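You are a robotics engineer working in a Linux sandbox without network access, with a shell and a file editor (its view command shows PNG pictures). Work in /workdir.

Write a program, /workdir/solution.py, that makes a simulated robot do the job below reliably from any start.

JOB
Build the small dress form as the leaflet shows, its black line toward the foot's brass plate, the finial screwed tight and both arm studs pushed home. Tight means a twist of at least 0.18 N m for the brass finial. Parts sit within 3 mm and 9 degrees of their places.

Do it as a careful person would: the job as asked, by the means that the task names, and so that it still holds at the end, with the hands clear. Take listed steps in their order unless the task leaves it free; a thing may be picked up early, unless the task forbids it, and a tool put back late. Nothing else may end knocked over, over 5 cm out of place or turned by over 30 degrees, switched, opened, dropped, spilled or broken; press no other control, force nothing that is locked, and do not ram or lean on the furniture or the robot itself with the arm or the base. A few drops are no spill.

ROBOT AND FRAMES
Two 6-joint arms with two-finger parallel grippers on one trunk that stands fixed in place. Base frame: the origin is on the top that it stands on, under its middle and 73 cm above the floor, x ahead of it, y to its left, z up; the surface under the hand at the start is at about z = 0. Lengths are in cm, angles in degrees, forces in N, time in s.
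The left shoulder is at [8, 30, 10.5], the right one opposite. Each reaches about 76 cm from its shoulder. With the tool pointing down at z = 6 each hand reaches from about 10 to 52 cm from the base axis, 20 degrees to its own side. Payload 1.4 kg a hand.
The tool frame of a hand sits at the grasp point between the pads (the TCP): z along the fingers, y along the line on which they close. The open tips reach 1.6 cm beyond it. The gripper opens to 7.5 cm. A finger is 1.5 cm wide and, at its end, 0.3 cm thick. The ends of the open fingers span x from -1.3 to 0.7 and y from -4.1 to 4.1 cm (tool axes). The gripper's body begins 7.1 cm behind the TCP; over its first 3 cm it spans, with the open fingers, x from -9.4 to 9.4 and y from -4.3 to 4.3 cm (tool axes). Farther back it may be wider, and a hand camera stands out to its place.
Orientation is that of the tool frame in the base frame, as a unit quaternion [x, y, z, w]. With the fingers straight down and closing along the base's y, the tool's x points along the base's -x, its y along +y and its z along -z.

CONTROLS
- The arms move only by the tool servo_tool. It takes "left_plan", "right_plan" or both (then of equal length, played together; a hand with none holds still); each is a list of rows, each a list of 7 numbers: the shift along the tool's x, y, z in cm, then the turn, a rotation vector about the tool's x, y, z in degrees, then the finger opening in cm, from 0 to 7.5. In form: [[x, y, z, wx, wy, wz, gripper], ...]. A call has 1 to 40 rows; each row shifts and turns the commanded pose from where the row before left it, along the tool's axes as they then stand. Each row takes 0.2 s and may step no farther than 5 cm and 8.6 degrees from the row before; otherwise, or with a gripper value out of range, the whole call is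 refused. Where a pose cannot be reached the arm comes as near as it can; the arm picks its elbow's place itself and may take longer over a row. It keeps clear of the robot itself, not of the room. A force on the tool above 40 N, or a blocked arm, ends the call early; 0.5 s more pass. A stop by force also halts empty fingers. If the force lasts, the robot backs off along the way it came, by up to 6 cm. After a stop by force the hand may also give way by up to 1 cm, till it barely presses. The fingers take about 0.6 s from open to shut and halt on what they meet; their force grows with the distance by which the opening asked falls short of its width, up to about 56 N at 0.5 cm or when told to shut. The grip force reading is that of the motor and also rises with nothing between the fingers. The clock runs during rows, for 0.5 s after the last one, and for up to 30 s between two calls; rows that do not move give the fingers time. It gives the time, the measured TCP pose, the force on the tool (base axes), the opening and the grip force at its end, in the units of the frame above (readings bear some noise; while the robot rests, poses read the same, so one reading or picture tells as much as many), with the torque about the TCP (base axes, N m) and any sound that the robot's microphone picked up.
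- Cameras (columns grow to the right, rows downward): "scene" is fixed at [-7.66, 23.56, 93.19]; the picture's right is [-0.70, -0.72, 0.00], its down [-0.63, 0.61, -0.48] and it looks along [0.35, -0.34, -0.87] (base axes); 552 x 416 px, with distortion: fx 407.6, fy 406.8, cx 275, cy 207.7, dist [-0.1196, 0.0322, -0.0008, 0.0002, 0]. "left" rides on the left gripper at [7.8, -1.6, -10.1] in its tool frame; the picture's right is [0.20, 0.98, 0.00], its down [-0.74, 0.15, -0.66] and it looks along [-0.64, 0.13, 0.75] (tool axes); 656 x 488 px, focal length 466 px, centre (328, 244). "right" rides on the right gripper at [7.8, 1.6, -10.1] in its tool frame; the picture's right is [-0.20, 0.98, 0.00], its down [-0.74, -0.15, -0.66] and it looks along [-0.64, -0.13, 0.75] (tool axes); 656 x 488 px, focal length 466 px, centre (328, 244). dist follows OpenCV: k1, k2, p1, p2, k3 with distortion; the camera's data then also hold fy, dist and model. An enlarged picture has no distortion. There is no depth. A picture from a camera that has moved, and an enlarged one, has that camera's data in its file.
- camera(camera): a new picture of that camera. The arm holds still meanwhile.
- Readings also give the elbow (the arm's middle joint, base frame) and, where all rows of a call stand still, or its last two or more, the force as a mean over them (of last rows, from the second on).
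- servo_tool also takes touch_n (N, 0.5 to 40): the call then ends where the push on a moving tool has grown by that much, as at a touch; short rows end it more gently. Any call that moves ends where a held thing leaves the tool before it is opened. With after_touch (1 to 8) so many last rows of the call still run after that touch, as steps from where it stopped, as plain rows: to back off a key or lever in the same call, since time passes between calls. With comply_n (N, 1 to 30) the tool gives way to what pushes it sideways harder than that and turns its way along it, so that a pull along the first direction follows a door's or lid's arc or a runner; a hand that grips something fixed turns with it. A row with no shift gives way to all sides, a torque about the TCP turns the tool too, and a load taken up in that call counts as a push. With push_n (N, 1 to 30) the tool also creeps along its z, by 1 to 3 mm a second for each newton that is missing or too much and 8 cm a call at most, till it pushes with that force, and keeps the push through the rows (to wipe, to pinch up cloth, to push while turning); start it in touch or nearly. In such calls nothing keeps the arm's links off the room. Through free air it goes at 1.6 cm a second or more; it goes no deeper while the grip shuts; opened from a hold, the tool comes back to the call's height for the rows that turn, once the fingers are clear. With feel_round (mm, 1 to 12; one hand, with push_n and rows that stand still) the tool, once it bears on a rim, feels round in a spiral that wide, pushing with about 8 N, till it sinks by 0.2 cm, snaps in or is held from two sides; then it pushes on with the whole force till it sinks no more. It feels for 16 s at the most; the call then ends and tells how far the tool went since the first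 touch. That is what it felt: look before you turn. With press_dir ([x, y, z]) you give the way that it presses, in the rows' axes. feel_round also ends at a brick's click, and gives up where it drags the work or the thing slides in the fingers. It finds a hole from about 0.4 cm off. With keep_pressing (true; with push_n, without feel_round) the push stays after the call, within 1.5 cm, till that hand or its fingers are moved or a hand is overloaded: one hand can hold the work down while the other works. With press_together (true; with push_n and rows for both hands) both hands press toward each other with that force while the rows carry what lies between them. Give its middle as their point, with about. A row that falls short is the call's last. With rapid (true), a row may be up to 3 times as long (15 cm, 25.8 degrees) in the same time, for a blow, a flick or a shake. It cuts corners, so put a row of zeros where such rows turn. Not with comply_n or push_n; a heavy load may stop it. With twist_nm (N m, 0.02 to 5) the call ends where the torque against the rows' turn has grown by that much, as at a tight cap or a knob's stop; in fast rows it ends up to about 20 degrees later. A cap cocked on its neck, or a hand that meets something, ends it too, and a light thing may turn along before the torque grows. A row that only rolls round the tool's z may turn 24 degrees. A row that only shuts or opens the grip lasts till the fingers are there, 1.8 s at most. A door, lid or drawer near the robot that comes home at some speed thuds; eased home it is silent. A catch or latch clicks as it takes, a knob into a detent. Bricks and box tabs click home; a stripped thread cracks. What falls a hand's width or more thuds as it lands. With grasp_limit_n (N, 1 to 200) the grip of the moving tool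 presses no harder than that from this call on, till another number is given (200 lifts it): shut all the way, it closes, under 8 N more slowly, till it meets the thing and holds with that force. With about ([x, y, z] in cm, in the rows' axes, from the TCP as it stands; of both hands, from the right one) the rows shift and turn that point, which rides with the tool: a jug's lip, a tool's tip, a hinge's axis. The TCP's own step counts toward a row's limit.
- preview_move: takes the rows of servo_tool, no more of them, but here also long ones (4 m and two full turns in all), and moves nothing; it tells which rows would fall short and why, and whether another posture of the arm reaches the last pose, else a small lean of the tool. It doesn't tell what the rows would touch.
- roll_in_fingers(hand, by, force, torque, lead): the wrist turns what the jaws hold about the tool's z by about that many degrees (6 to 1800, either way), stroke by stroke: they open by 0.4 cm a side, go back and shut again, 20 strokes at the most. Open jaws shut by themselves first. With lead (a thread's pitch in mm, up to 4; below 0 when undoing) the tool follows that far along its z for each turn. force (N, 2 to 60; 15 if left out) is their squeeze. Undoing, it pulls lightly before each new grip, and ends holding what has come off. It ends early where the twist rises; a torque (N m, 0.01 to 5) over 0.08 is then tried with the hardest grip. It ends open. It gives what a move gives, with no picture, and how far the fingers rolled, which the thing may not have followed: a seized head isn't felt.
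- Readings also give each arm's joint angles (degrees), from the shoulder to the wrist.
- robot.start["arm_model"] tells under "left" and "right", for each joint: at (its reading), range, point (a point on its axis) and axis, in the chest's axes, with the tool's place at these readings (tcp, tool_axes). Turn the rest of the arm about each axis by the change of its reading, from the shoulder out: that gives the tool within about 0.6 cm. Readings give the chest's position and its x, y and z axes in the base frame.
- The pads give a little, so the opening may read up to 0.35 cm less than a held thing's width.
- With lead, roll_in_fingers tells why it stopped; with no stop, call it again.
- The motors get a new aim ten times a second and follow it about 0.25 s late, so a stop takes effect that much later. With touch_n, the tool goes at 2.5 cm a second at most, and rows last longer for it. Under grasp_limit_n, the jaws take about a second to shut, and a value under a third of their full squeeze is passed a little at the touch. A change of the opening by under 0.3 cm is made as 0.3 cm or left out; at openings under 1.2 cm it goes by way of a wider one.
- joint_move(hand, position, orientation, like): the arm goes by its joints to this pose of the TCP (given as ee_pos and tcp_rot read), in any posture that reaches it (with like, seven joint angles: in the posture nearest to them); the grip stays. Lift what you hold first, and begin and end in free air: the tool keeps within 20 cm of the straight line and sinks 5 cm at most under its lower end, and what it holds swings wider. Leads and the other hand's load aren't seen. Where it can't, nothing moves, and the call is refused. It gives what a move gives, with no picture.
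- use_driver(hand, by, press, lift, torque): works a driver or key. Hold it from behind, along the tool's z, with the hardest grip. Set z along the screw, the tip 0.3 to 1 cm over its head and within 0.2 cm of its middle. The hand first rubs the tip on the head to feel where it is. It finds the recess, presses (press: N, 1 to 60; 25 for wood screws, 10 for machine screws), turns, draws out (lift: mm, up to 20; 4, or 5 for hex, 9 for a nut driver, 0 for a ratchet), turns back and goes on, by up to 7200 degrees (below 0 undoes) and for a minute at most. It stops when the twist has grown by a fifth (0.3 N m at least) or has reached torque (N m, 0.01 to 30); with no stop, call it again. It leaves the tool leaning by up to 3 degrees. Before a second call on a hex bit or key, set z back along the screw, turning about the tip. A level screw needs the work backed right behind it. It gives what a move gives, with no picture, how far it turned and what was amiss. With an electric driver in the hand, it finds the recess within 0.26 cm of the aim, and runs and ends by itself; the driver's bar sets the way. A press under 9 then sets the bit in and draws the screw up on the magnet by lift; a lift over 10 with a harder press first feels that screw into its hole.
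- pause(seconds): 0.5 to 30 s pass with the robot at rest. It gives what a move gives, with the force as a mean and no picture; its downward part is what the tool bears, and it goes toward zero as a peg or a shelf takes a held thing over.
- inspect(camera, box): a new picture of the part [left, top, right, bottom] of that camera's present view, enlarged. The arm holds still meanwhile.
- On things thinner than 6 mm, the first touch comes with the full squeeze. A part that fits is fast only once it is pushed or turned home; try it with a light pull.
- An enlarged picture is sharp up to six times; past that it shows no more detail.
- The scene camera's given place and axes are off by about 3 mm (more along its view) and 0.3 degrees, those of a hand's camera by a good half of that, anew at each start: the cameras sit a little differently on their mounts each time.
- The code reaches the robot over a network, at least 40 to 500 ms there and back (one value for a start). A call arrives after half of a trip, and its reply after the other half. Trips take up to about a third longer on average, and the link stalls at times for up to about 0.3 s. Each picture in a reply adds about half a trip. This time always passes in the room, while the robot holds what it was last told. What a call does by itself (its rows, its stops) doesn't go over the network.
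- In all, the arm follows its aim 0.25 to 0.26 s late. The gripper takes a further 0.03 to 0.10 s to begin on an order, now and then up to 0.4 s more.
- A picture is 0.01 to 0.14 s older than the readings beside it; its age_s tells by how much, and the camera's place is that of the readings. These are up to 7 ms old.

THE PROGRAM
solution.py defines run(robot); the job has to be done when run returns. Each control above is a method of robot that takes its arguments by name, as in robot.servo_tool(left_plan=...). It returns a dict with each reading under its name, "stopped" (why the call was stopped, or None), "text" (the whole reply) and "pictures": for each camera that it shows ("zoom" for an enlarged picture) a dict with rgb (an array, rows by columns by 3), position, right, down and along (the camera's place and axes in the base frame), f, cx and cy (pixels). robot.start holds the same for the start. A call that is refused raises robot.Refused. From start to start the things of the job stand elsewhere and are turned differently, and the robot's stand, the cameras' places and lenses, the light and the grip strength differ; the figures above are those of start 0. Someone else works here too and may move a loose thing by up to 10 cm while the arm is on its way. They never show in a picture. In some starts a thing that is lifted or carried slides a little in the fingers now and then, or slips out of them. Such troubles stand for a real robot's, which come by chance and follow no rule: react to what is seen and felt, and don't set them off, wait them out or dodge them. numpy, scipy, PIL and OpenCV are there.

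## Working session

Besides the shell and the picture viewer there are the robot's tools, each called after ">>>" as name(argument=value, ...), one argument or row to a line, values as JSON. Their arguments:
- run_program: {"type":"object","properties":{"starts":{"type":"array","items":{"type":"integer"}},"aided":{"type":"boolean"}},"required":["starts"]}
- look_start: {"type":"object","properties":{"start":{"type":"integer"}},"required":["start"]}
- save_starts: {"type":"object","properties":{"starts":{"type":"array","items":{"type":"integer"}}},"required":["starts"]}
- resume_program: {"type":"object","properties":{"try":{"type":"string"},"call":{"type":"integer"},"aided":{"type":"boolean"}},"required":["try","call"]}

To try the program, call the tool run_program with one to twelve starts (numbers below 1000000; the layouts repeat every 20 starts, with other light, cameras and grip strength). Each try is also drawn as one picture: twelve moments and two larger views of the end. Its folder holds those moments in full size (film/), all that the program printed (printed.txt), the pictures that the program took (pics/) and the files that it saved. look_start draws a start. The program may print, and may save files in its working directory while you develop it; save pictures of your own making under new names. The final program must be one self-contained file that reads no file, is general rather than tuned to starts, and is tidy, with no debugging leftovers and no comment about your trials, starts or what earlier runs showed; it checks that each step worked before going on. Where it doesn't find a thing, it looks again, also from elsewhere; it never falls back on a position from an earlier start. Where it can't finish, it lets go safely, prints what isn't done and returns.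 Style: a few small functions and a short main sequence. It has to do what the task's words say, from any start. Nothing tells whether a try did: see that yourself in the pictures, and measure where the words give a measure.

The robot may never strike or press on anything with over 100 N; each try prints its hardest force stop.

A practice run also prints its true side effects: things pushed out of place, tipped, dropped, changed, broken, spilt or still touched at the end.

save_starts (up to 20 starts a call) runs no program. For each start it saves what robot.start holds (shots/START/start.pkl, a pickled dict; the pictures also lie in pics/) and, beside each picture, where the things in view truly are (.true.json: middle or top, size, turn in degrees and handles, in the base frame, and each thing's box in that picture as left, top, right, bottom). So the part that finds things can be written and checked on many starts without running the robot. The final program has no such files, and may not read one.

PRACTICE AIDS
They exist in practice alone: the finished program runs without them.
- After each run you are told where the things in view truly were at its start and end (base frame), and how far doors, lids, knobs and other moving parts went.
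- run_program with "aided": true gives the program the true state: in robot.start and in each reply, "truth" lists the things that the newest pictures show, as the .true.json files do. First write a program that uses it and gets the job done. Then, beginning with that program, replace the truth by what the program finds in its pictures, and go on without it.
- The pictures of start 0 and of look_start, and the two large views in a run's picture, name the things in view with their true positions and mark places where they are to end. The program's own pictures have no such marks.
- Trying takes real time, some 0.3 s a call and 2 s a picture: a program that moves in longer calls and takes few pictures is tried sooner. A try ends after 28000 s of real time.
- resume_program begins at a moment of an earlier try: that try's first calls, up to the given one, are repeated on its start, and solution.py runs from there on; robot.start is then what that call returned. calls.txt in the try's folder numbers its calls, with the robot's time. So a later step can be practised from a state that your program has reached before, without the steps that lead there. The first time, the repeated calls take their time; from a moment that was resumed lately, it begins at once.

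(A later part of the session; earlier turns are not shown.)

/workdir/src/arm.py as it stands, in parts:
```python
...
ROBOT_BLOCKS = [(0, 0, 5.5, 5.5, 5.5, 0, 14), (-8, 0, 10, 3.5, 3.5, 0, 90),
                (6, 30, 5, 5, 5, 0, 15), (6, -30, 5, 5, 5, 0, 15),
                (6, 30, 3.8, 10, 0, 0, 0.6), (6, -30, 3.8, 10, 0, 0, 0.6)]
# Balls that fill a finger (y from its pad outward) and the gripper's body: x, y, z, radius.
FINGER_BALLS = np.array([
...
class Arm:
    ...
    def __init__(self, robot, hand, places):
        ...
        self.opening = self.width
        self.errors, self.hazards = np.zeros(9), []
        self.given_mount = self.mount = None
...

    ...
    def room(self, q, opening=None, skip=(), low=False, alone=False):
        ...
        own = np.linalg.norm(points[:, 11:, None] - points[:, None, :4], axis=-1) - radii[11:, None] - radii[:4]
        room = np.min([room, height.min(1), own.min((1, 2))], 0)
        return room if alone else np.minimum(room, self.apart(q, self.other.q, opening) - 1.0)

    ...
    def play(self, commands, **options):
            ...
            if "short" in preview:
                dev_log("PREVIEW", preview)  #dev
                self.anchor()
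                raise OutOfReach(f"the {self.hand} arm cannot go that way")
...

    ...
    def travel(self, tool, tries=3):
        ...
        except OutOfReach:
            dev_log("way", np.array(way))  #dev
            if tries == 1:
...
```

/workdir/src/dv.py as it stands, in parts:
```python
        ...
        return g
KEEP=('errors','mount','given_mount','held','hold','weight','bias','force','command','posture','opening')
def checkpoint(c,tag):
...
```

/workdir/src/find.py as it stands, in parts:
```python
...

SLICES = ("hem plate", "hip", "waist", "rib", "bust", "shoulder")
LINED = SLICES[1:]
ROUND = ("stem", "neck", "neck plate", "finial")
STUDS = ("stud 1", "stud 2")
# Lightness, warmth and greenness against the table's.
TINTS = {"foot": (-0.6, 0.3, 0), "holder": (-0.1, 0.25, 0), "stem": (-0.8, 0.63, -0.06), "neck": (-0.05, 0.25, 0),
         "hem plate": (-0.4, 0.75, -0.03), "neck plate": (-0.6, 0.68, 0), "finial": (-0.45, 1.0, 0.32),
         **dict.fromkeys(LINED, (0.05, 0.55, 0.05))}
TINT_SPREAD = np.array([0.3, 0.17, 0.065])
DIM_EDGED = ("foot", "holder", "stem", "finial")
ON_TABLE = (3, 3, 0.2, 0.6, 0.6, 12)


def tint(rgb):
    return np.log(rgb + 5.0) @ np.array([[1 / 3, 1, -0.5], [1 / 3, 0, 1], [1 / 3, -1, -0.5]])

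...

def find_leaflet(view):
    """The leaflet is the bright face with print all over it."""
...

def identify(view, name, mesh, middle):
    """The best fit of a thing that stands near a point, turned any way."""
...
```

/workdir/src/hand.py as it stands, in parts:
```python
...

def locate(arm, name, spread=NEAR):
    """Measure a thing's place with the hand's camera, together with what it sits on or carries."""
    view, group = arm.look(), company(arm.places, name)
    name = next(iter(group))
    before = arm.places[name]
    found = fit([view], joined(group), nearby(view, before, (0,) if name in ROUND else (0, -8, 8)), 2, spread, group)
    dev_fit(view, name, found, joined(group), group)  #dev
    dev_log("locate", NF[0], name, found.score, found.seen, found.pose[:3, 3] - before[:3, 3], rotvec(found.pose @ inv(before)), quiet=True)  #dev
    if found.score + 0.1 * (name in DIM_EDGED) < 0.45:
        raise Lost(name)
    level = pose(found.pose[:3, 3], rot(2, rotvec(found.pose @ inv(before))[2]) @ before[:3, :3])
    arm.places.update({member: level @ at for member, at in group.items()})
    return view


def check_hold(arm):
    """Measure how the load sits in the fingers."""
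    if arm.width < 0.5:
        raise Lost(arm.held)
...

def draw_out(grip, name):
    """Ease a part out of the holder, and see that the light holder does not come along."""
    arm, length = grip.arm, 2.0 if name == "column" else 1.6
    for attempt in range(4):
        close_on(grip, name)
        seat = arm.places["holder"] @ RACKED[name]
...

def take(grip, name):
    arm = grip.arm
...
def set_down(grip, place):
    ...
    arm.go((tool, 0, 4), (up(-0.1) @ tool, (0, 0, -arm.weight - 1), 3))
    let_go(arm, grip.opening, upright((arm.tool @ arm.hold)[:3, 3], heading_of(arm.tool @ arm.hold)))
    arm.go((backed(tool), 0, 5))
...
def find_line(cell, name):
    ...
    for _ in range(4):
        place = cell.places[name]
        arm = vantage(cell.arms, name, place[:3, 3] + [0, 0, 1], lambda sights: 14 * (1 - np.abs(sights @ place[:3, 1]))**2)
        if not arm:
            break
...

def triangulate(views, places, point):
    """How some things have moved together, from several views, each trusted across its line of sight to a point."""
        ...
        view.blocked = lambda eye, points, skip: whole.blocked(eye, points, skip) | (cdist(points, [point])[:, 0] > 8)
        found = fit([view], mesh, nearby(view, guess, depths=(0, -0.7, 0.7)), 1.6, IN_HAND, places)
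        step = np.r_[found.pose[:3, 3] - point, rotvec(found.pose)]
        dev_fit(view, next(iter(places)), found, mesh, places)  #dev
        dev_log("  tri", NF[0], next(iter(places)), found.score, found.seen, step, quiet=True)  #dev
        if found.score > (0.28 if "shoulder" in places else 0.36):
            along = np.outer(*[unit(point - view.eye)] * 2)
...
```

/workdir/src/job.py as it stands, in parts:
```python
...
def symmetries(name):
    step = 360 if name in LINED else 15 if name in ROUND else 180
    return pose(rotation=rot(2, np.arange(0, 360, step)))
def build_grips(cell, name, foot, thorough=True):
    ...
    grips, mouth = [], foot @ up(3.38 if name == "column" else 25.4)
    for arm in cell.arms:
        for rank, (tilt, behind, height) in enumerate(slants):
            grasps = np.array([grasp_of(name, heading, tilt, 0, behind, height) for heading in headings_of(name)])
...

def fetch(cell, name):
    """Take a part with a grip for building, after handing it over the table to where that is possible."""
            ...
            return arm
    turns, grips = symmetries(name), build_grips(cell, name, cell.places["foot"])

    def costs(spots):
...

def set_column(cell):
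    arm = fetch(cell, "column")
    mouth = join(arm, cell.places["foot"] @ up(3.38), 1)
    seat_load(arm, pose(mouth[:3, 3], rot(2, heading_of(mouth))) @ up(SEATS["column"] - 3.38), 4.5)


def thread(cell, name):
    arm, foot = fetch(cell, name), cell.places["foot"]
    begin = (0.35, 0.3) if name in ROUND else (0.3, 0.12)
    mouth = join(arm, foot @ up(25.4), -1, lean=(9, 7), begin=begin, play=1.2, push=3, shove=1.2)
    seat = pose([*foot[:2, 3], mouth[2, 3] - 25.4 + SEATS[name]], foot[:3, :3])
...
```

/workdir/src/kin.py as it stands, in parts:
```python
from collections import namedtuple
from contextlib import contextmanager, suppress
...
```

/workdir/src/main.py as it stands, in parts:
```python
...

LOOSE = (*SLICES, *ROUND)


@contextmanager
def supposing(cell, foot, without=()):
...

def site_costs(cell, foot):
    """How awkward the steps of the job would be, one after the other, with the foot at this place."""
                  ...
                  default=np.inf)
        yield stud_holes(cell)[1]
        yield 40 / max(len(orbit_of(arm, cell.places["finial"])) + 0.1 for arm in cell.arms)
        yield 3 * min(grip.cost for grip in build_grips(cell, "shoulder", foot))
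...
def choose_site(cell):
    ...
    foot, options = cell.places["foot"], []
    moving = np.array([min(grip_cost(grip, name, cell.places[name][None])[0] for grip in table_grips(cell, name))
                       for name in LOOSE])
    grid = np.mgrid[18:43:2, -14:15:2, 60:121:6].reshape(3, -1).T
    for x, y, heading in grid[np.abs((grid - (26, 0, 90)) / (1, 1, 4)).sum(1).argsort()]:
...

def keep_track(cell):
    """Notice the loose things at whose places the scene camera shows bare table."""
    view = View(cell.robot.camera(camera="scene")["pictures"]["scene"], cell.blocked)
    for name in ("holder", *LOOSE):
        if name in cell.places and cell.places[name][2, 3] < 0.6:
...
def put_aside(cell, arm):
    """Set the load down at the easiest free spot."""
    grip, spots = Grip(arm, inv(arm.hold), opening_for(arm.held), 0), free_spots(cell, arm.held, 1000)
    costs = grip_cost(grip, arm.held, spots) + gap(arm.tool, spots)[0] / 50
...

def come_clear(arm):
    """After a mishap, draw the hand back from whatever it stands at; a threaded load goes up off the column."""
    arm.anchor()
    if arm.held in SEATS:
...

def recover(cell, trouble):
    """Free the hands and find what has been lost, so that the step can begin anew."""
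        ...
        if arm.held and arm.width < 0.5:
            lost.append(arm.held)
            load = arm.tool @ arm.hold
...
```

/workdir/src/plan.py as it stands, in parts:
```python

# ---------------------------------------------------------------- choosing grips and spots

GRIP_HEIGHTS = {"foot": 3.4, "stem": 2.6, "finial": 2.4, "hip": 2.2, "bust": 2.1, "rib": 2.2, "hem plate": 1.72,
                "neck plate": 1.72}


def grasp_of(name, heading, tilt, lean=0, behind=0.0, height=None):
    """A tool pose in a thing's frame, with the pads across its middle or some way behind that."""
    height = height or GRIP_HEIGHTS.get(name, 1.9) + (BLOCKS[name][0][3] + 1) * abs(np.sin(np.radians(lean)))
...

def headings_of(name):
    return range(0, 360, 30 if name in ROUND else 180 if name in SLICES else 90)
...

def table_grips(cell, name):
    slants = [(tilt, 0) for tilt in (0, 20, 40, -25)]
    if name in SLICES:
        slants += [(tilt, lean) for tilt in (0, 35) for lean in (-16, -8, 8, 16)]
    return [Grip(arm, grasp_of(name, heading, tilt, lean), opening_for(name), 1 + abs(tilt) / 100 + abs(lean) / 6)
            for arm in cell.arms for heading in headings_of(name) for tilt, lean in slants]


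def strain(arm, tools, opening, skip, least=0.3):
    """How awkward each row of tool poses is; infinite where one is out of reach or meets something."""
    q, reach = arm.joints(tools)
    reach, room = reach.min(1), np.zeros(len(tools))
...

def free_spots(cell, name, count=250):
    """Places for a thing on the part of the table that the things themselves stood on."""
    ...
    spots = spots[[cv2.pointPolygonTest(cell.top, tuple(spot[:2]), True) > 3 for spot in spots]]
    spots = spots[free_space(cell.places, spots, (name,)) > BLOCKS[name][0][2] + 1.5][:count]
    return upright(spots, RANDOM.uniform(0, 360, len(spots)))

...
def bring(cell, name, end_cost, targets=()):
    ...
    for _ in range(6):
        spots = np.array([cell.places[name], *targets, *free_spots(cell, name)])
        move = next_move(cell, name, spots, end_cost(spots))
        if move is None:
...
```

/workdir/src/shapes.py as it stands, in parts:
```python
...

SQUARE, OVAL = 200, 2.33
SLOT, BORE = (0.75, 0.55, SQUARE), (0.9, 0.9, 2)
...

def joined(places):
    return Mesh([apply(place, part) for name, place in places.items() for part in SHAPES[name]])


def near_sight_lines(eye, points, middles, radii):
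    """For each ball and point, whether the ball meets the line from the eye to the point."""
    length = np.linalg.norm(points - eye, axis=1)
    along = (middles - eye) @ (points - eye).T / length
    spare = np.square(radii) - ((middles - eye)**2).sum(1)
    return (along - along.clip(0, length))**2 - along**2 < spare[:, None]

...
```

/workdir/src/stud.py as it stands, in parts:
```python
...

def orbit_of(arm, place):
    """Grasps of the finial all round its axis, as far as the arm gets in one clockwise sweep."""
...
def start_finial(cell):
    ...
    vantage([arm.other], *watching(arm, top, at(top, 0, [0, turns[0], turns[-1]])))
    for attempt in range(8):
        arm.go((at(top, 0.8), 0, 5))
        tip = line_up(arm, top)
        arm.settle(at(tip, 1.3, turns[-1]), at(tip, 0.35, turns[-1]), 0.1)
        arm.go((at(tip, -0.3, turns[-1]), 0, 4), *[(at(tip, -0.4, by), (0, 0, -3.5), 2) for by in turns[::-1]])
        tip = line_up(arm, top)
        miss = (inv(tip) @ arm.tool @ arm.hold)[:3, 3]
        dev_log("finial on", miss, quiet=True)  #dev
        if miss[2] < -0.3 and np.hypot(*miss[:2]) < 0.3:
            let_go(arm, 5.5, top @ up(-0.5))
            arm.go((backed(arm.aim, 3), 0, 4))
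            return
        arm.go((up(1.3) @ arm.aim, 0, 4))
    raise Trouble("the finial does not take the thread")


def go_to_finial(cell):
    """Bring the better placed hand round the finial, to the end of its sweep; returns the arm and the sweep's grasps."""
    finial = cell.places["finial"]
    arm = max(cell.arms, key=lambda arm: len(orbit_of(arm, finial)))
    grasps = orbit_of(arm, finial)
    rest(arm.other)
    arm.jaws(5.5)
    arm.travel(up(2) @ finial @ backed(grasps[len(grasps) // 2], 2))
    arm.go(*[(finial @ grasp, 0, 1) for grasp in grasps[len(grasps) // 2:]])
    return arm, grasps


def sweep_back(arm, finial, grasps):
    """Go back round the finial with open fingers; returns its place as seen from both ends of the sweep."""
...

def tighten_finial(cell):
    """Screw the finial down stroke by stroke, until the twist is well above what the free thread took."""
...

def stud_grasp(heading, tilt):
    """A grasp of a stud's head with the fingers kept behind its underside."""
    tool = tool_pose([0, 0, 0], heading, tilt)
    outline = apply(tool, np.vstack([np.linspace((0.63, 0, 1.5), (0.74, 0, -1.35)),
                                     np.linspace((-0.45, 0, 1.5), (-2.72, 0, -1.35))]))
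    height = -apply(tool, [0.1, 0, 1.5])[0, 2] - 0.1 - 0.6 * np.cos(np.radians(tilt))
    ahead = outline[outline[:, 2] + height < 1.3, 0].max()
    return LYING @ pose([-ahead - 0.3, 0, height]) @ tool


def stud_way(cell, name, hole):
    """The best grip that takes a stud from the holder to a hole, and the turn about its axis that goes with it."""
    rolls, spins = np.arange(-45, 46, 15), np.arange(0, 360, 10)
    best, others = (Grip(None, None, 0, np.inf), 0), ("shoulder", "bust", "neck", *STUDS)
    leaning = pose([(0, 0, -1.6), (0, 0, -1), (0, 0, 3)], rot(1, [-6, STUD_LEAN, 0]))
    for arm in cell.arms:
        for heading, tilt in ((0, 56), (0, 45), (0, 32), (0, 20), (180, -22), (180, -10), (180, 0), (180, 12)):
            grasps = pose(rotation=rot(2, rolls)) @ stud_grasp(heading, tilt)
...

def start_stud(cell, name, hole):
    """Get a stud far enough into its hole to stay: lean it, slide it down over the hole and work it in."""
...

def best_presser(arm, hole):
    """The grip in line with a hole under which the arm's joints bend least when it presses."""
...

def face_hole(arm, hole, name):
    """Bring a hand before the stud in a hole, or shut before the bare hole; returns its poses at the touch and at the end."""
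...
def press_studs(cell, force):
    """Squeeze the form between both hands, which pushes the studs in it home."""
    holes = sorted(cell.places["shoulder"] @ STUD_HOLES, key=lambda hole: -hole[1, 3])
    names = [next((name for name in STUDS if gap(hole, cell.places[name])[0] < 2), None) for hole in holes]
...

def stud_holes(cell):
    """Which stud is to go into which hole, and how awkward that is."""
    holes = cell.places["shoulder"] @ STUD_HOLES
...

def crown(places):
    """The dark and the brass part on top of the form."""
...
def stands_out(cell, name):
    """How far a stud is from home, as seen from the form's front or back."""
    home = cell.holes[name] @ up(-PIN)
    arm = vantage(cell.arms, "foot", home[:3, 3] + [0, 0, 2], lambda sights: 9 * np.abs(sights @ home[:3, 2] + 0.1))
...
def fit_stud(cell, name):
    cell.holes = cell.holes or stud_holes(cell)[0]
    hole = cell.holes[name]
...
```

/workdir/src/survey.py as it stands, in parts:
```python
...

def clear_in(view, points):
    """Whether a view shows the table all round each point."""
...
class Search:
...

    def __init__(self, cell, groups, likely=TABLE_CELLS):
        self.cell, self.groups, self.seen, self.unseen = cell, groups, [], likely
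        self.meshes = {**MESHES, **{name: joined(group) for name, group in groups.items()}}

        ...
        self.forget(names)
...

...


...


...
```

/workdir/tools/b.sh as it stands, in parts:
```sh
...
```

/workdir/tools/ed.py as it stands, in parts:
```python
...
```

View /tmp/m.png

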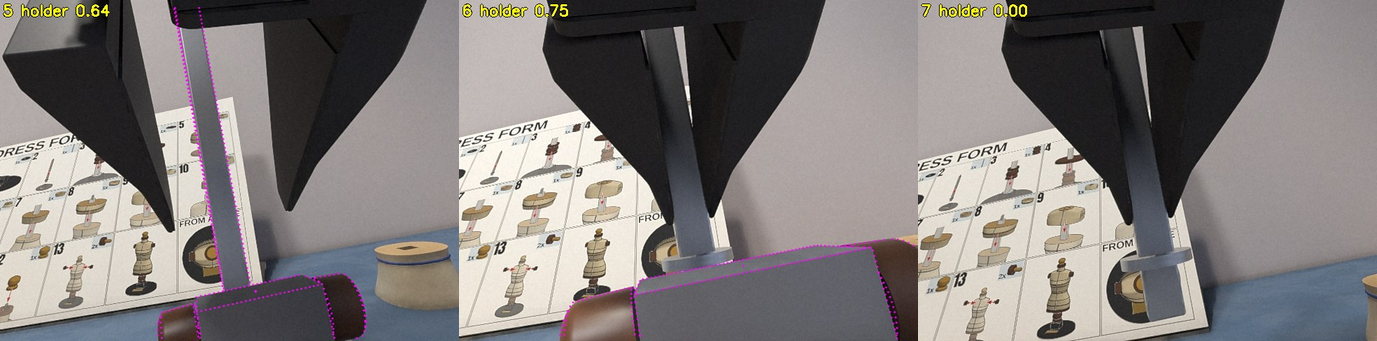

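```bash
cd /workdir && cp -r src /tmp/src_043 && cat > /tmp/e.py <<'E'
exec(open('tools/ed.py').read())
# ---- shapes
cut('shapes','def joined(places):','def near_sight_lines','''def joined(places):
    """One mesh for several things; slices that are stacked make one solid, as their seams do not show."""
    solids = [apply(place, part) for name, place in places.items() for part in SHAPES[name][name in LINED:]]
    body = [apply(places[name], SHAPES[name][0]) for name in LINED if name in places]
    if body:
        solids.append(np.vstack([*(rings[:-3] for rings in body[:-1]), body[-1][:-1], body[0][-1:]]))
    return Mesh(solids)


''')
sub('shapes','SQUARE, OVAL = 200, 2.33','''SLICES = ("hem plate", "hip", "waist", "rib", "bust", "shoulder")
LINED = SLICES[1:]
ROUND = ("stem", "neck", "neck plate", "finial")
LOOSE = (*SLICES, *ROUND)
STUDS = ("stud 1", "stud 2")
SQUARE, OVAL = 200, 2.33''')
sub('main','LOOSE = (*SLICES, *ROUND)\n\n\n','')
cut('find','SLICES = (','# Lightness')
# ---- arm
cut('arm','                (6, 30, 5, 5, 5, 0, 15)','# Balls that fill','''                (6.4, 30, 6, 6, 6, 0, 14.2), (6.4, -30, 6, 6, 6, 0, 14.2),
                (5, 30, 4.7, 11, 2, 0, 6.2), (5, -30, 4.7, 11, 2, 0, 6.2)]
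''')
sub('arm','self.errors, self.hazards = np.zeros(9), []','self.errors, self.hazards, self.barred = np.zeros(9), [], []')
sub('arm','''        if low:
''','''        for posture in self.barred:
            room = np.minimum(room, np.abs(q - posture).max(1) / 4 - 1)
        if low:
''')
sub('arm','own.min((1, 2))], 0)','own.min((1, 2)) - 0.4], 0)')
sub('arm','''                dev_log("PREVIEW", preview)  #dev
''','''                dev_log("PREVIEW", preview[:130], quiet=True)  #dev
                if "body" in preview:
                    row = int(re.search(r"row (\\d+)", preview)[1])
                    self.barred.append(inverse(self.hand, ends[row - 1])[0])
''')
sub('arm','dev_log("way", np.array(way))','dev_log("way", np.array(way), quiet=True)')
sub('kin','from collections','import re\nfrom collections')
sub('dv',"'posture','opening')","'posture','opening','barred')")
sub('world','self.top = self.holes = None','self.top, self.fallen, self.twists = None, set(), []')
# ---- find
sub('find','''         **dict.fromkeys(LINED, (0.05, 0.55, 0.05))}''','''         **dict.fromkeys(LINED, (0.05, 0.55, 0.05)), **dict.fromkeys(STUDS, (-0.7, 0.68, 0))}''')
sub('find','''ON_TABLE = (3, 3, 0.2, 0.6, 0.6, 12)
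''','''ON_TABLE = (3, 3, 0.2, 0.6, 0.6, 12)
# How far a thing's axis can be from upright when it has come to rest; the first is the way that it is wanted.
PITCHES = {**dict.fromkeys(BLOCKS, (0,)), **dict.fromkeys(LINED, (0, 180)), **dict.fromkeys(STUDS, (90, 180)),
           "stem": (0, 90, 180), "neck": (0, 93, 180), "neck plate": (0, 90), "finial": (0, 88)}
''')
sub('find','''def find_leaflet(view):''','''def pitch_of(place):
    return np.degrees(np.arccos(place[..., 2, 2].clip(-1, 1)))


def middle_of(name, place):
    return apply(place, [0, 0, np.mean(BLOCKS[name][0][5:])])[0]


def resting(name, position, heading, pitch):
    """The pose of a thing that touches the table, with its middle over a position."""
    tipped = pose(rotation=rot(1, pitch)) @ pose(-middle_of(name, np.eye(4)))
    lowest = apply(tipped, MESHES[name].edges[:, 0])[:, 2].min()
    return upright(position, heading) @ pose([0, 0, -lowest]) @ tipped


def settled(name, place):
    """The rest that a thing comes to from a pose."""
    pitch = min(PITCHES[name], key=lambda pitch: abs(pitch - pitch_of(place)))
    heading = heading_of(place[:, 2:]) if 45 < pitch < 135 else heading_of(place) + pitch
    return resting(name, middle_of(name, place), heading, pitch)


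def find_leaflet(view):''')
cut('find','def identify(',None,'''def identify(view, name, mesh, middle, pitch=0):
    """The best fit of a thing that rests near a point, turned any way."""
    even = name in (*ROUND, *STUDS) and pitch % 180 == 0
    guesses = resting(name, middle, [0] if even else np.arange(0, 360, 12), pitch)
    starts = search(view, mesh, guesses, 1.5 + 0.6 * BLOCKS[name][0][3], ON_TABLE, (name,), detail=8)
    guesses = [nudge(place, middle_of(name, place), np.array([0, 0, 0, 0, 0, by]))
               for _, place in starts[:3] for by in ([0] if even else [-4, 0, 4])] or guesses
    found = fit([view], mesh, guesses, 0.7, ON_TABLE, (name,))
    if pitch % 180:
        other_way = nudge(found.pose, middle_of(name, found.pose), np.array([0, 0, 0, 0, 0, 180]))
        found = max(found, fit([view], mesh, [other_way], 0.7, ON_TABLE, (name,)), key=lambda found: found.score)
    if found.score < 0.3 or found.seen < 0.5:
        return found._replace(score=0.0)
    miss = max(tint_miss(view, name, found.pose) - 2, 0)
    return found._replace(score=found.score + 0.1 * ((name in DIM_EDGED) - miss + found.seen - 1))


def sightings(view, known, meshes, kinds):
    """For each patch on the table, the name and fit that explain it best; kinds are the names and pitches to try."""
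    found = []
    for middle, radius in blobs(view, known):
        options = [(name, identify(view, name, meshes[name], middle, pitch)) for name, pitch in kinds
                   if 0.35 * BLOCKS[name][0][3] < radius < BLOCKS[name][0][3] + 2]
        if options:
            found.append(max(options, key=lambda option: option[1].score))
            dev_log("  blob", middle[:2], radius, [(n, int(pitch_of(f.pose)), round(float(f.score), 2)) for n, f in sorted(options, key=lambda o: -o[1].score)[:3]], quiet=True)  #dev
    return found
''')
# ---- survey
sub('survey','''    def __init__(self, cell, groups, likely=TABLE_CELLS):
        self.cell, self.groups, self.seen, self.unseen = cell, groups, [], likely
''','''    def __init__(self, cell, groups, likely=TABLE_CELLS, tipped=()):
        self.cell, self.groups, self.seen, self.unseen = cell, groups, [], likely
        self.kinds = [*((name, 0) for name in STANDING), *tipped]
''')
sub('survey','def clear_in(','STANDING = ("foot", "holder", *LOOSE)\n\n\ndef clear_in(')
sub('survey','sightings(view, places, self.meshes)','sightings(view, places, self.meshes, self.kinds)')
sub('survey','''free_space(places, found.pose[:3, 3]) > 0.5:
                place = upright(found.pose[:3, 3], heading_of(found.pose))
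                places.update({member: place @ at for''','''free_space(places, middle_of(name, found.pose) * [1, 1, 0]) > 0.5:
                places.update({member: settled(name, found.pose) @ at for''')
sub('survey','''        if self.missing:
            raise Trouble("cannot find: " + ", ".join(self.missing))
''','')
sub('survey','''    hunt.from_hands()
    corners''','''    hunt.from_hands()
    if hunt.missing:
        raise Trouble("cannot find: " + ", ".join(hunt.missing))
    corners''')
sub('survey','else {})} for name in TINTS})','else {})} for name in STANDING})')
cut('survey','def company(',None,'''def company(places, name):
    """The things that sit together with this one on the holder or the foot, each as it sits on the first."""
    group = [name]
    for carrier, members in (("holder", RACKED), ("foot", (*SEATS, *STUDS))):
        if carrier in places:
            offsets = {other: (places[other] - places[carrier])[:3, 3] for other in members if other in places}
            riders = [other for other, (x, y, z) in offsets.items()
                      if np.hypot(x, y) < 5.8 and z > (0.6 if other == "column" else 3.2)]
            group = [carrier, *riders] if name in (carrier, *riders) else group
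    return {member: inv(places[group[0]]) @ places[member] for member in group}


def find_again(cell, name):
    """Look for a thing that has left its place, nearby first."""
    group = company(cell.places, name)
    name, before = next(iter(group)), {member: cell.places[member] for member in group}
    tipped = [(name, pitch) for pitch in PITCHES[name] if 0 < pitch < 180 + (name in cell.fallen)]
    try:
        for radius, looks in ((16, 4), (200, 20)):
            near = TABLE_CELLS[cdist(TABLE_CELLS[:, :2], [before[name][:2, 3]])[:, 0] < radius]
            for arm in cell.arms:
                stand_aside(arm, cell.scene.eye, near)
            hunt = Search(cell, {name: group}, near, tipped)
            hunt.forget([name])
            hunt.from_above()
            hunt.from_hands(looks)
            if not hunt.missing:
                if pitch_of(cell.places[name]) > 45:
                    cell.fallen.add(name)
                dev_log("found again", name, cell.places[name][:3, 3], pitch_of(cell.places[name]))  #dev
                return
        raise Trouble(f"cannot find the {name}")
    finally:
        cell.places.update({**before, **cell.places})
        for arm in cell.arms:
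            arm.hazards = []
''')
# ---- hand
cut('hand','def locate(','def check_hold','''def locate(arm, name, spread=NEAR):
    """Measure a thing's place with the hand's camera, together with what it sits on or carries."""
    view, group = arm.look(), company(arm.places, name)
    name = next(iter(group))
    before, rigid = arm.places[name], {name: np.eye(4)} if name == "foot" else group
    turns = (0,) if name in ROUND and pitch_of(before) < 45 else (0, -8, 8, -16, 16, -24, -32)[:7 if name == "foot" else 3]
    found = fit([view], joined(rigid), nearby(view, before, turns), 2, spread, rigid)
    dev_fit(view, name, found, joined(rigid), rigid)  #dev
    dev_log("locate", NF[0], name, found.score, found.seen, found.pose[:3, 3] - before[:3, 3], rotvec(found.pose @ inv(before)), quiet=True)  #dev
    if found.seen > 0.1 or not arm.held:
        if found.score + 0.1 * (name in DIM_EDGED) < 0.45:
            raise Lost(name)
        level = pose(found.pose[:3, 3], rot(2, rotvec(found.pose @ inv(before))[2]) @ before[:3, :3])
        arm.places.update({member: level @ at for member, at in group.items()})
    return view


''')
sub('hand','''def draw_out(grip, name):''','''def pin_holder(arm, keep_off):
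    """Press the holder to the table with shut fingertips, if that can be done clear of the other hand's poses."""
    x, y, heading, tilt = RANDOM.uniform((-4, -5, 0, -25), (4, 5, 360, 48), (4000, 4)).T
    tools = arm.places["holder"] @ backed(tool_pose(np.c_[x, y, np.full(len(x), 0.6)], heading, tilt), 1.6)
    costs = strain(arm, up(np.array([1, 5])) @ tools[:, None], 0, ()) + np.abs(tilt) / 50
    good = np.flatnonzero(costs < np.inf)
    for tool in keep_off:
        apart = arm.apart(arm.joints(tools[good])[0], arm.other.joints(tool)[0], 0)
        costs[good] += np.where(apart > 2, 6 / apart.clip(1, 8), np.inf)
    dev_log("pin", costs.min(), (costs < np.inf).sum(), quiet=True)  #dev
    if costs.min() < np.inf:
        tool = tools[costs.argmin()]
        arm.jaws(0)
        arm.travel(up(5) @ tool)
        arm.go((up(1) @ tool, 0, 4))
        arm.trim()
        arm.go((tool, 0, 3), (tool, (0, 0, -8), 6))


def unpin(arm):
    if arm.force[2] < 0:
        arm.go((arm.aim, 0, 5), (up(5) @ arm.aim, 0, 5))
        rest(arm)


def draw_out(grip, name):''')
cut('hand','    for attempt in range(4):\n        close_on','def take(','''    for attempt in range(8):
        close_on(grip, name)
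        seat = arm.places["holder"] @ RACKED[name]
        axis = arm.places["holder"][:3, :3] @ RACKED[name][:3, 2].round()
        pivot = seat[:3, 3] + axis
        level = nudge(arm.aim, pivot, np.r_[0, 0, 0, np.degrees(np.cross(seat[:3, 2], axis))])
        free = pose((length + 1.3) * axis) @ level
        rocks = (2, 3, 4.5)[attempt % 3] * np.array([(0, 0), (1, 0), (0, 1), (-1, 0), (0, -1), (0, 0)]) @ seat[:3, :2].T
        first = [(nudge(level, pivot, np.r_[0.24 * k * axis, rock]), (0, 0, -1), 3) for k, rock in enumerate(rocks)]
        if attempt:
            pin_holder(arm.other, [level, free])
        for legs, wanted in ((first, 0.3), ([(free, 0, 8)], length + 0.1)):
            arm.go(*legs)
            locate(arm, "holder", IN_HAND)
            drawn = (inv(arm.places["holder"] @ RACKED[name]) @ arm.tool @ arm.hold)[2, 3]
            dev_log("drawn", drawn, arm.places["holder"][:3, 3], quiet=True)  #dev
            if drawn < wanted:
                break
        else:
            return unpin(arm.other)
        arm.go((level, 0, 6))
        arm.places["holder"] = seat @ inv(RACKED[name])
        let_go(arm, grip.opening, seat)
        unpin(arm.other)
        arm.go((backed(arm.aim), 0, 5))
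    raise Trouble(f"the {name} does not come out of the holder")


''')
sub('hand','''    for attempt in range(8):
        close_on(grip, name)
''','''    racked = company(arm.places, name)[name]
    for attempt in range(8):
        close_on(grip, name)
''')
sub('hand','let_go(arm, grip.opening, seat)','let_go(arm, grip.opening, arm.places["holder"] @ racked)')
sub('hand','upright((arm.tool @ arm.hold)[:3, 3], heading_of(arm.tool @ arm.hold)))','settled(name, arm.tool @ arm.hold))')
sub('hand','def triangulate(views, places, point):','def triangulate(views, places, point, least=0.36, through=()):')
sub('hand','1.6, IN_HAND, places)','1.6, IN_HAND, (*places, *through))')
sub('hand','found, mesh, places)  #dev','found, mesh, (*places, *through))  #dev')
sub('hand','(0.28 if "shoulder" in places else 0.36)','least')
cut('hand','def line_up(','# ------','''def both_views(arm):
    """Views through both hands' cameras, tied together by the load, whose hold is measured anew."""
    if arm.width < 0.5:
        raise Lost(arm.held)
    own, other, load = arm.look(), arm.other.look(), arm.tool @ arm.hold
    load = triangulate([own], {arm.held: load}, load[:3, 3]) @ load
    arm.hold = inv(arm.tool) @ load
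    with suppress(Lost):
        tie(other, {arm.held: load})
    return own, other


def line_up(arm, mouth):
    """Where a mouth on the form really is."""
    return triangulate(both_views(arm), stack(arm.places), mouth[:3, 3], 0.32) @ mouth


''')
# ---- plan
sub('plan','''def headings_of(name):''','''def stud_grasp(heading, tilt):
    """A grasp of a lying stud's head with the fingers kept behind its underside."""
    tool = tool_pose([0, 0, 0], heading, tilt)
    outline = apply(tool, np.vstack([np.linspace((0.63, 0, 1.5), (0.74, 0, -1.35)),
                                     np.linspace((-0.45, 0, 1.5), (-2.72, 0, -1.35))]))
    height = -apply(tool, [0.1, 0, 1.5])[0, 2] - 0.1 - 0.6 * np.cos(np.radians(tilt))
    ahead = outline[outline[:, 2] + height < 1.3, 0].max()
    return LYING @ pose([-ahead - 0.3, 0, height]) @ tool


def stud_grips(arm, heading, tilt, cost):
    """A grasp of a stud, rolled more or less about its axis."""
    return [Grip(arm, pose(rotation=rot(2, roll)) @ stud_grasp(heading, tilt), 4.5, cost + abs(roll) / 100)
            for roll in range(-45, 46, 15)]


def headings_of(name):''')
sub('plan','''                "neck plate": 1.72}
''','''                "neck plate": 1.72}
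PIN = 1.6
# A stud as it lies: the origin under its head, x along its pin and z up.
LYING = pose([0, 0, PIN], np.array([[0, 0, -1], [0, -1, 0], [-1, 0, 0]]))
''')
sub('plan','''def table_grips(cell, name):
''','''def table_grips(cell, name):
    pitch = pitch_of(settled(name, cell.places[name]))
    if pitch > PITCHES[name][0] + 45:
        frame = inv(resting(name, (0, 0, 0), 0, pitch))
        return [Grip(arm, frame @ grasp_of(name, heading, tilt, height=height), opening_for(name) + 0.5, 1)
                for arm in cell.arms for heading in (0, 180)
                for tilt, height in ((0, 1.9), (20, 1.8), (35, 1.7), (46, 1.65), (-25, 1.8))]
    if name in STUDS:
        return [grip for arm in cell.arms for slant in ((0, 56), (0, 45), (0, 30), (0, 12), (180, -22), (180, -5), (180, 12))
                for grip in stud_grips(arm, *slant, 1)]
''')
sub('plan','def free_spots(cell, name, count=250):','def free_spots(cell, name, pitch, count=250):')
sub('plan','> BLOCKS[name][0][2] + 1.5][:count]','> max(BLOCKS[name][0][2], 2.5) + 1.5][:count]')
sub('plan','return upright(spots, RANDOM.uniform(0, 360, len(spots)))','return resting(name, spots, RANDOM.uniform(0, 360, len(spots)), pitch)')
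sub('plan','''        spots = np.array([cell.places[name], *targets, *free_spots(cell, name)])
''','''        place = cell.places[name]
        spots = np.array([place, *targets, *free_spots(cell, name, pitch_of(settled(name, place)))])
''')
open('src/plan.py','a').write('''

def look_over(cell, name):
    """See from close by, across its axis, which way up a fallen thing has come to rest."""
    place = cell.places[name]
    arm = vantage(cell.arms, name, middle_of(name, place), lambda sights: 4 * np.abs(sights @ place[:3, 2]))
    if arm:
        view = arm.look()
        fits = [identify(view, name, MESHES[name], middle_of(name, place), pitch) for pitch in PITCHES[name]]
        found = max(fits, key=lambda found: found.score)
        dev_fit(view, name, found)  #dev
        dev_log("look over", NF[0], name, np.array([f.score for f in fits]), truly(cell, name) if RAW else "", quiet=True)  #dev
        if found.score < 0.4:
            raise Lost(name)
        cell.places[name] = settled(name, found.pose)
    return pitch_of(cell.places[name])


def stand_up(cell, name):
    """Turn a fallen thing over, most of a quarter turn at a time; it tips the rest of the way by itself."""
    for _ in range(5):
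        pitch = look_over(cell, name)
        if pitch < PITCHES[name][0] + 45:
            return cell.fallen.discard(name)
        if name in LINED:
            break
        leaning = [spot for by in (68, 78) for spot in free_spots(cell, name, pitch - by, 300)]
        bring(cell, name, lambda spots: np.where(pitch_of(spots) < pitch - 60, pitch_of(spots) / 30, np.inf), leaning)
    raise Trouble(f"the {name} has fallen over and cannot be stood up")
''')
# ---- job
sub('job','step = 360 if name in LINED else','step = 360 if name in (*LINED, *STUDS) else')
sub('job','def fetch(cell, name):','def fetch(cell, name, grips=None):')
sub('job','symmetries(name), build_grips(cell, name, cell.places["foot"])\n','symmetries(name), grips or build_grips(cell, name, cell.places["foot"])\n    if not grips:\n        raise Trouble(f"no arm can put the {name} on the form")\n')
sub('job','''def set_column(cell):
''','''def set_column(cell):
    if "column" in company(cell.places, "foot"):
        return
''')
sub('job','''def thread(cell, name):
''','''def thread(cell, name):
    if name in company(cell.places, "foot"):
        return
''')
# ---- stud
sub('stud','def orbit_of(','TIGHT = 0.26\nBEARING = (0, 0, -6)\n\n\ndef orbit_of(')
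cut('stud','def tighten_finial(','def best_presser','''def screw_in(cell, arm, axis, grasps):
    """One clockwise stroke, bearing down to keep the foot still; at each halt, the twist beyond the free thread's."""
    arm.settle(up(0.5) @ axis @ grasps[0], axis @ grasps[0], 0.3)
    arm.jaws(0)
    arm.go((arm.aim, BEARING, 3))
    at, gain = 0, 0
    while at < len(grasps) - 1:
        part = axis @ grasps[at + 1:at + (3 if gain > 0.1 else 7)]
        arm.go(*[(tool, BEARING, 1) for tool in part], (part[-1], BEARING, 3))
        at, twist = at + len(part), arm.reply[arm.hand + "_moment"][2]
        gain = twist - np.median([free for near, free in cell.twists[:36] if abs(near - at) < 5] or 0.1)
        cell.twists.append((at, twist))
        yield gain


def tighten_finial(cell):
    """Screw the finial down until the twist is well above what is asked, or so high that the whole foot turns."""
    arm, grasps = go_to_finial(cell)
    axis, front = cell.places["finial"], -cell.places["foot"][:3, 1]
    watch = "foot", apply(cell.places["foot"], [0, -2, 2])[0], lambda sights: 2 + 2 * sights @ front
    watcher = vantage([arm.other], *watch, axis @ grasps[::3])

    def foot_heading():
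        if watcher:
            locate(watcher, "foot")
        return heading_of(cell.places["foot"])

    heading, gains, tight = foot_heading(), [0, 0], False
    for _ in range(700 // len(grasps)):
        axis = sweep_back(arm, axis, grasps)
        n = len(gains)  #dev
        for gain in screw_in(cell, arm, axis, grasps):
            gains.append(gain)
            steady = np.mean(gains[-3:])
            tight = steady > TIGHT or gain > TIGHT + 0.09 or steady > 0.15 and wrap(foot_heading() - heading) < -5
            if tight:
                break
        dev_log("stroke", axis[:3, 3], np.array(gains[n:]), cell.twists[-1][1], arm.width, truly(cell, "foot") if RAW and (tight or gain > 0.1) else "", quiet=True)  #dev
        arm.go((nudge(arm.aim, axis[:3, 3], np.array([0, 0, 0, 0, 0, 4.0 * tight])), 0, 3))
        arm.jaws(5.5)
        if tight:
            foot_heading()
            cell.places["finial"] = cell.places["foot"] @ up(SEATS["finial"])
            return arm.go((backed(arm.aim, 3), 0, 4))
    raise Trouble("the finial does not come tight")


# ---------------------------------------------------------------- the arm studs

STUD_LEAN = 12
SPINS = np.arange(-60, 61, 10)
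# Ways to work a stud in: down, aside and lean.
WIGGLE = [(0, 0, (0, -6)), (0, 0, (5, -2)), (0, 0, (-5, -2)), (-0.4, 0, (0, -2)), (0, 0.5, (0, -2)),
          (0, -0.5, (0, -2)), (0, 0, (0, -2))]
PRESSERS = np.array([pose([0, 0, PIN + 0.25 + abs(slant) / 100], rot(2, roll) @ rot(1, 180 - slant)) @ pose([-0.1, 0, -1.55])
                     for roll in range(0, 360, 6) for slant in range(-24, 25, 4)])


def stud_holes(cell):
    """Each stud's hole; the first is on the left arm's side."""
    return dict(zip(STUDS[::-1], sorted(cell.places["shoulder"] @ STUD_HOLES, key=lambda hole: -hole[1, 3])))


def spin_costs(arm, hole, grasp):
    """How awkward it is to start a stud with a grasp, for each turn of the hand about the hole's axis."""
    leaning = hole @ pose([(0, 0, -1.6), (0, 0, -1), (0, 0, 3), (-2.5, 0, 3)], rot(1, [-6, STUD_LEAN, 0, 0]))
    tools = leaning @ (pose(rotation=rot(2, SPINS)) @ grasp)[:, None]
    return 2 * strain(arm, tools, 3.5, ("shoulder", "bust", "neck", *STUDS)) + np.abs(SPINS) / 200


def starting_grips(cell, hole):
    return [grip for arm in cell.arms for tilt in (56, 45, 32)
            for grip in stud_grips(arm, 0, tilt, spin_costs(arm, hole, stud_grasp(0, tilt)).min())]


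def bare_hole(views, hole):
    """Where the views that face a stud hole show it; None if they show no hole."""
    views = [view for view in views if unit(view.eye - hole[:3, 3]) @ hole[:3, 2] > 0.4]
    with suppress(Lost):
        return pose((triangulate(views, {"hole": hole}, hole[:3, 3], 0.68, (*SEATS, *STUDS)) @ hole)[:3, 3], hole[:3, :3])


def sight_hole(arm, hole):
    """Look past the stud in the hand at its hole."""
    tool = hole @ up(2.5) @ inv(arm.hold)
    arm.go((pose(2.5 * (tool @ arm.mount)[:3, 1]) @ tool, 0, 6))
    views = both_views(arm)
    with suppress(Lost):
        hole = pose((triangulate(views, stack(arm.places), hole[:3, 3]) @ hole)[:3, 3], hole[:3, :3])
    seen = bare_hole(views[:1], hole)
    return hole if seen is None else seen


def start_stud(cell, name, hole):
    """Get a stud far enough into its hole to stay: lean it, slide it down over the hole and work it in."""
    arm = fetch(cell, name, starting_grips(cell, hole))
    arm.hold = arm.hold @ pose(rotation=rot(2, -SPINS[spin_costs(arm, hole, inv(arm.hold)).argmin()]))

    def leg(height, down=0.0, side=0.0, lean=(0, 0), push=0.0, rows=4):
        return mouth @ pose([down, side, height], turn([*lean, 0])) @ inv(arm.hold), -push * mouth[:3, 2], rows

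    def caught():
        heights = []
        for down in (1, -1):
            arm.go(leg(-1.3, down, 0, (0, -2), 1.5, 7))
            heights.append((arm.tool @ arm.hold - mouth)[2, 3])
        dev_log("caught", np.array(heights), true_studs(cell), quiet=True)  #dev
        return np.ptp(heights) < 0.55 and abs(np.mean(heights) - 0.1) < 0.5

    mouth = hole
    rest(arm.other)
    arm.travel(leg(3, -2)[0])
    vantage([arm.other], *watching(arm, hole, [leg(3, -2)[0], leg(-1.8)[0], leg(1, lean=(0, STUD_LEAN))[0]]))
    for aside in (0, 0, 0.2, -0.2, 0, 0.4, -0.4, 0):
        mouth, leaning = sight_hole(arm, hole) @ pose([0, aside, 0]), (0, STUD_LEAN)
        arm.settle(leg(1.5, -0.5, 0, leaning)[0], leg(0.6, -0.5, 0, leaning)[0])
        dev_log("hole", (inv(hole) @ mouth)[:3, 3], true_studs(cell), quiet=True)  #dev
        mouth = mouth @ up(-(inv(hole) @ mouth)[2, 3])
        arm.go(leg(-1, -0.5, 0, leaning, 1, 7), leg(-1.1, 0.8, 0, leaning, 1.5, 9),
               leg(-1.3, 0.4, 0, (3, 6), 1.5), leg(-1.5, 0.1, 0, (-3, 0), 2))
        wiggle = [leg(-1.8, *way, 3) for way in WIGGLE]
        arm.go(*wiggle)
        dev_log("stud pushed", (inv(mouth) @ arm.tool @ arm.hold)[:3, 3], true_studs(cell), quiet=True)  #dev
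        if caught() or caught():
            arm.go(*wiggle, leg(-1.3, -0.1, 0, (0, -2), 0.5))
            arm.go((arm.tool, 0, 3))
            let_go(arm, 3.5, hole @ up(-0.4))
            return arm.go((pose(3.5 * hole[:3, 2]) @ arm.aim, 0, 6))
        arm.go(leg(2, rows=6))
    raise Trouble(f"{name} does not go into its hole")


''')
cut('stud','def face_hole(','    for arm in cell.arms:\n        arm.jaws(0)','''def sight_stud(arm, name, stud, hole):
    """Where a stud sits in its hole, or with no name where one would sit if it were sunk flush."""
    view, face = arm.look(), stud @ up(PIN + 0.25)
    bare = bare_hole([view], hole if name else face)
    if bare is None and name:
        moved = triangulate([view], {name: stud}, face[:3, 3], 0, SEATS)
        return pose((moved @ face - face)[:3, 3]) @ stud
    if name:
        arm.places[name] = settled(name, hole @ up(4))
        raise Lost(name)
    return stud if bare is None else bare @ up(-PIN - 0.25)


def face_hole(arm, hole, name):
    """Bring a hand before the stud in a hole, or shut before the bare hole; returns its poses at the touch and at the end."""
    home, grip = hole @ up(-PIN if name else -PIN - 0.25), best_presser(arm, hole)
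    if grip.grasp is None:
        raise Trouble(f"the {arm.hand} hand cannot press on the form's side")
    stud = arm.places.get(name, home)
    arm.jaws(grip.opening if name else 0)
    arm.travel(hole @ up(3.6) @ grip.grasp)
    for distance in (3, 2):
        arm.go((stud @ up(distance) @ grip.grasp, 0, 4))
        stud = sight_stud(arm, name, stud, hole)
    arm.settle(stud @ up(1.7) @ grip.grasp, stud @ up(0 if name else 0.6) @ grip.grasp)
    return stud @ grip.grasp, stud @ up((inv(stud) @ home)[2, 3]) @ grip.grasp


def press_studs(cell, force):
    """Squeeze the form between both hands, which pushes the studs in it home."""
    holes = list(stud_holes(cell).values())
    names = [name if name in company(cell.places, "foot") else None for name in stud_holes(cell)]
    rest(cell.right)
    hands = [(arm, hole[:3, 2], *face_hole(arm, hole, name)) for arm, hole, name in zip(cell.arms, holes, names)]
''')
cut('stud','def stud_holes(cell):\n    """Which stud','def crown(')
sub('stud','home = cell.holes[name] @ up(-PIN)','home = stud_holes(cell)[name] @ up(-PIN)')
sub('stud','''        raise Lost(name)
    return (inv(home)''','''        raise Trouble(f"cannot see how far {name} is in")
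    return (inv(home)''')
cut('stud','    cell.holes = cell.holes or','        start_stud(cell, name, hole)','''    hole = stud_holes(cell)[name]
    if name not in company(cell.places, "foot"):
''')
# ---- main
sub('main','holes = sorted(cell.places["shoulder"] @ STUD_HOLES, key=lambda hole: -hole[1, 3])','holes = stud_holes(cell).values()')
sub('main','''        yield stud_holes(cell)[1]
''','''        yield sum(min(grip.cost for grip in starting_grips(cell, hole)) for hole in holes)
        yield sum(taking_cost(cell, name) - 1 for name in STUDS)
''')
sub('main','''def site_costs(''','''def taking_cost(cell, name):
    return min(grip_cost(grip, name, cell.places[name][None])[0] for grip in table_grips(cell, name))


def site_costs(''')
cut('main','    moving = np.array([min','    grid = np.mgrid','    moving = np.array([taking_cost(cell, name) for name in LOOSE])\n')
cut('main','            lost.append(arm.held)','        come_clear(arm)\n    for arm in cell.arms:\n        if arm.held in ("foot"','''            lost = [name for name in lost if name != arm.held] + note_drop(cell, arm)
''')
sub('main','''def recover(''','''def note_drop(cell, arm):
    """Take note of a load that has left the fingers; returns it in a list if it has to be looked for."""
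    name, load, foot = arm.held, arm.tool @ arm.hold, cell.places.get("foot")
    arm.held, arm.weight = None, 0.0
    if name in SEATS and name != "finial":
        x, y, z = (inv(foot) @ load)[:3, 3]
        if np.hypot(x, y) < 1.5 and z < (2.8 if name == "column" else 24.8):
            cell.places[name] = foot @ up(SEATS[name])
            return []
    cell.places[name] = settled(name, load)
    cell.fallen.add(name)
    return [name]


def recover(''')
sub('main','free_spots(cell, arm.held, 1000)','free_spots(cell, arm.held, pitch, 1000)')
sub('main','''    grip, spots = Grip(arm, inv(arm.hold)''','''    pitch = pitch_of(settled(arm.held, arm.tool @ arm.hold))
    grip, spots = Grip(arm, inv(arm.hold)''')
sub('main','''            keep_track(cell)
''','''            keep_track(cell)
            for name in sorted(cell.fallen):
                stand_up(cell, name)
''')
E
python3 /tmp/e.py && cat >> tools/sim.py <<'E'
def both_views(arm): return None,None
def bare_hole(v,h): return None
def look_over(c,n): return pitch_of(c.places[n])
_sc2=simcell
def simcell(T):
    c=_sc2(T);c.fallen=set();c.twists=[];return c
E
tools/b.sh x0; cat tools/d2.py | head -8; cat > /tmp/t.py <<'E'
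exec(open('/workdir/tools/sim.py').read())
c=simcell(layout(12));print({n:(P[:2,3].round().tolist(),round(heading_of(P))) for n,P in c.places.items()});print({n:round(taking_cost(c,n),1) for n in (*LOOSE,*STUDS)})
for s in range(20):
    c=simcell(layout(s));print(s,{n:(round(t,1),c.places[n][:2,3].round().tolist()) for n in ('foot',*LOOSE,*STUDS) if (t:=float(taking_cost(c,n)))>1.9},end=';')
E
timeout 300 python3 -u /tmp/t.py
```

```text
import sys,glob,os,json;sys.path.insert(0,'/workdir/tools')
for f in ('kin','shapes','see','arm','world','find','calib','survey','hand','plan','job','stud','main','dv'):
    if os.path.exists(f'/workdir/src/{f}.py'): exec(compile(open(f'/workdir/src/{f}.py').read(),f'src/{f}.py','exec'))
from mont import mont
def load(path):
    d=pickle.load(open(path+'.pkl','rb'));d['cam']['rgb']=np.array(Image.open(path+'.png').convert('RGB'));return d
{'foot': ([35.0, 15.0], 12), 'column': ([34.0, -7.0], -125), 'stem': ([44.0, -9.0], -120), 'hem plate': ([27.0, 36.0], -135), 'hip': ([46.0, 50.0], -153), 'waist': ([60.0, -19.0], -76), 'rib': ([41.0, 30.0], 76), 'bust': ([10.0, 46.0], -166), 'shoulder': ([23.0, 48.0], -140), 'neck': ([30.0, -17.0], -128), 'neck plate': ([17.0, 2.0], -129), 'finial': ([20.0, -17.0], -141), 'holder': ([32.0, -6.0], -125), 'leaflet': ([64.0, 15.0], -89), 'stud 1': ([29.0, -4.0], 55), 'stud 2': ([29.0, -3.0], -125)}Traceback (most recent call last):
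  File "/tmp/e.py", line 246, in <module>
    cut('hand','def line_up(','# ------','''def both_views(arm):
    ~~~^^^^^^^^^^^^^^^^^^^^^^^^^^^^^^^^^^^^^^^^^^^^^^^^^^^^^^^^^
        """Views through both hands' cameras, tied together by the load, whose hold is measured anew."""
        ^^^^^^^^^^^^^^^^^^^^^^^^^^^^^^^^^^^^^^^^^^^^^^^^^^^^^^^^^^^^^^^^^^^^^^^^^^^^^^^^^^^^^^^^^^^^^^^^
    ...<14 lines>...
    
    
    ''')
    ^^^^
  File "<string>", line 4, in cut
ValueError: substring not found
Traceback (most recent call last):
  File "/tmp/t.py", line 2, in <module>
    c=simcell(layout(12));print({n:(P[:2,3].round().tolist(),round(heading_of(P))) for n,P in c.places.items()});print({n:round(taking_cost(c,n),1) for n in (*LOOSE,*STUDS)})
                                                                                                                                ^^^^^^^^^^^
NameError: name 'taking_cost' is not defined
```

```bash
cd /workdir && cp /tmp/src_043/*.py src/ && sed -i "s/cut('hand','def line_up(','# ------',/cut('hand','def line_up(',None,/" /tmp/e.py && python3 /tmp/e.py && python3 - <<'E'
s=open('/workdir/src/hand.py').read().rstrip()+'\n';open('/workdir/src/hand.py','w').write(s)
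E
tools/b.sh x0; timeout 300 python3 -u /tmp/t.py | tail -n +2
```

```text
{'hem plate': np.float64(1.1), 'hip': np.float64(1.3), 'waist': np.float64(inf), 'rib': np.float64(1.1), 'bust': np.float64(1.2), 'shoulder': np.float64(1.1), 'stem': np.float64(1.4), 'neck': np.float64(1.1), 'neck plate': np.float64(1.1), 'finial': np.float64(1.1), 'stud 1': np.float64(1.4), 'stud 2': np.float64(1.3)}
0 {'finial': (inf, [64.0, -28.0])};1 {};2 {};3 {'hem plate': (3.0, [16.0, 22.0])};4 {'neck plate': (inf, [13.0, -37.0])};5 {};6 {};7 {'hem plate': (inf, [4.0, 15.0])};8 {'finial': (inf, [65.0, -40.0])};9 {'rib': (2.8, [10.0, 8.0])};10 {};11 {};12 {'waist': (inf, [60.0, -19.0])};13 {'bust': (2.2, [18.0, 33.0])};14 {'rib': (3.0, [14.0, 21.0])};15 {};16 {};17 {};18 {};19 {};
```

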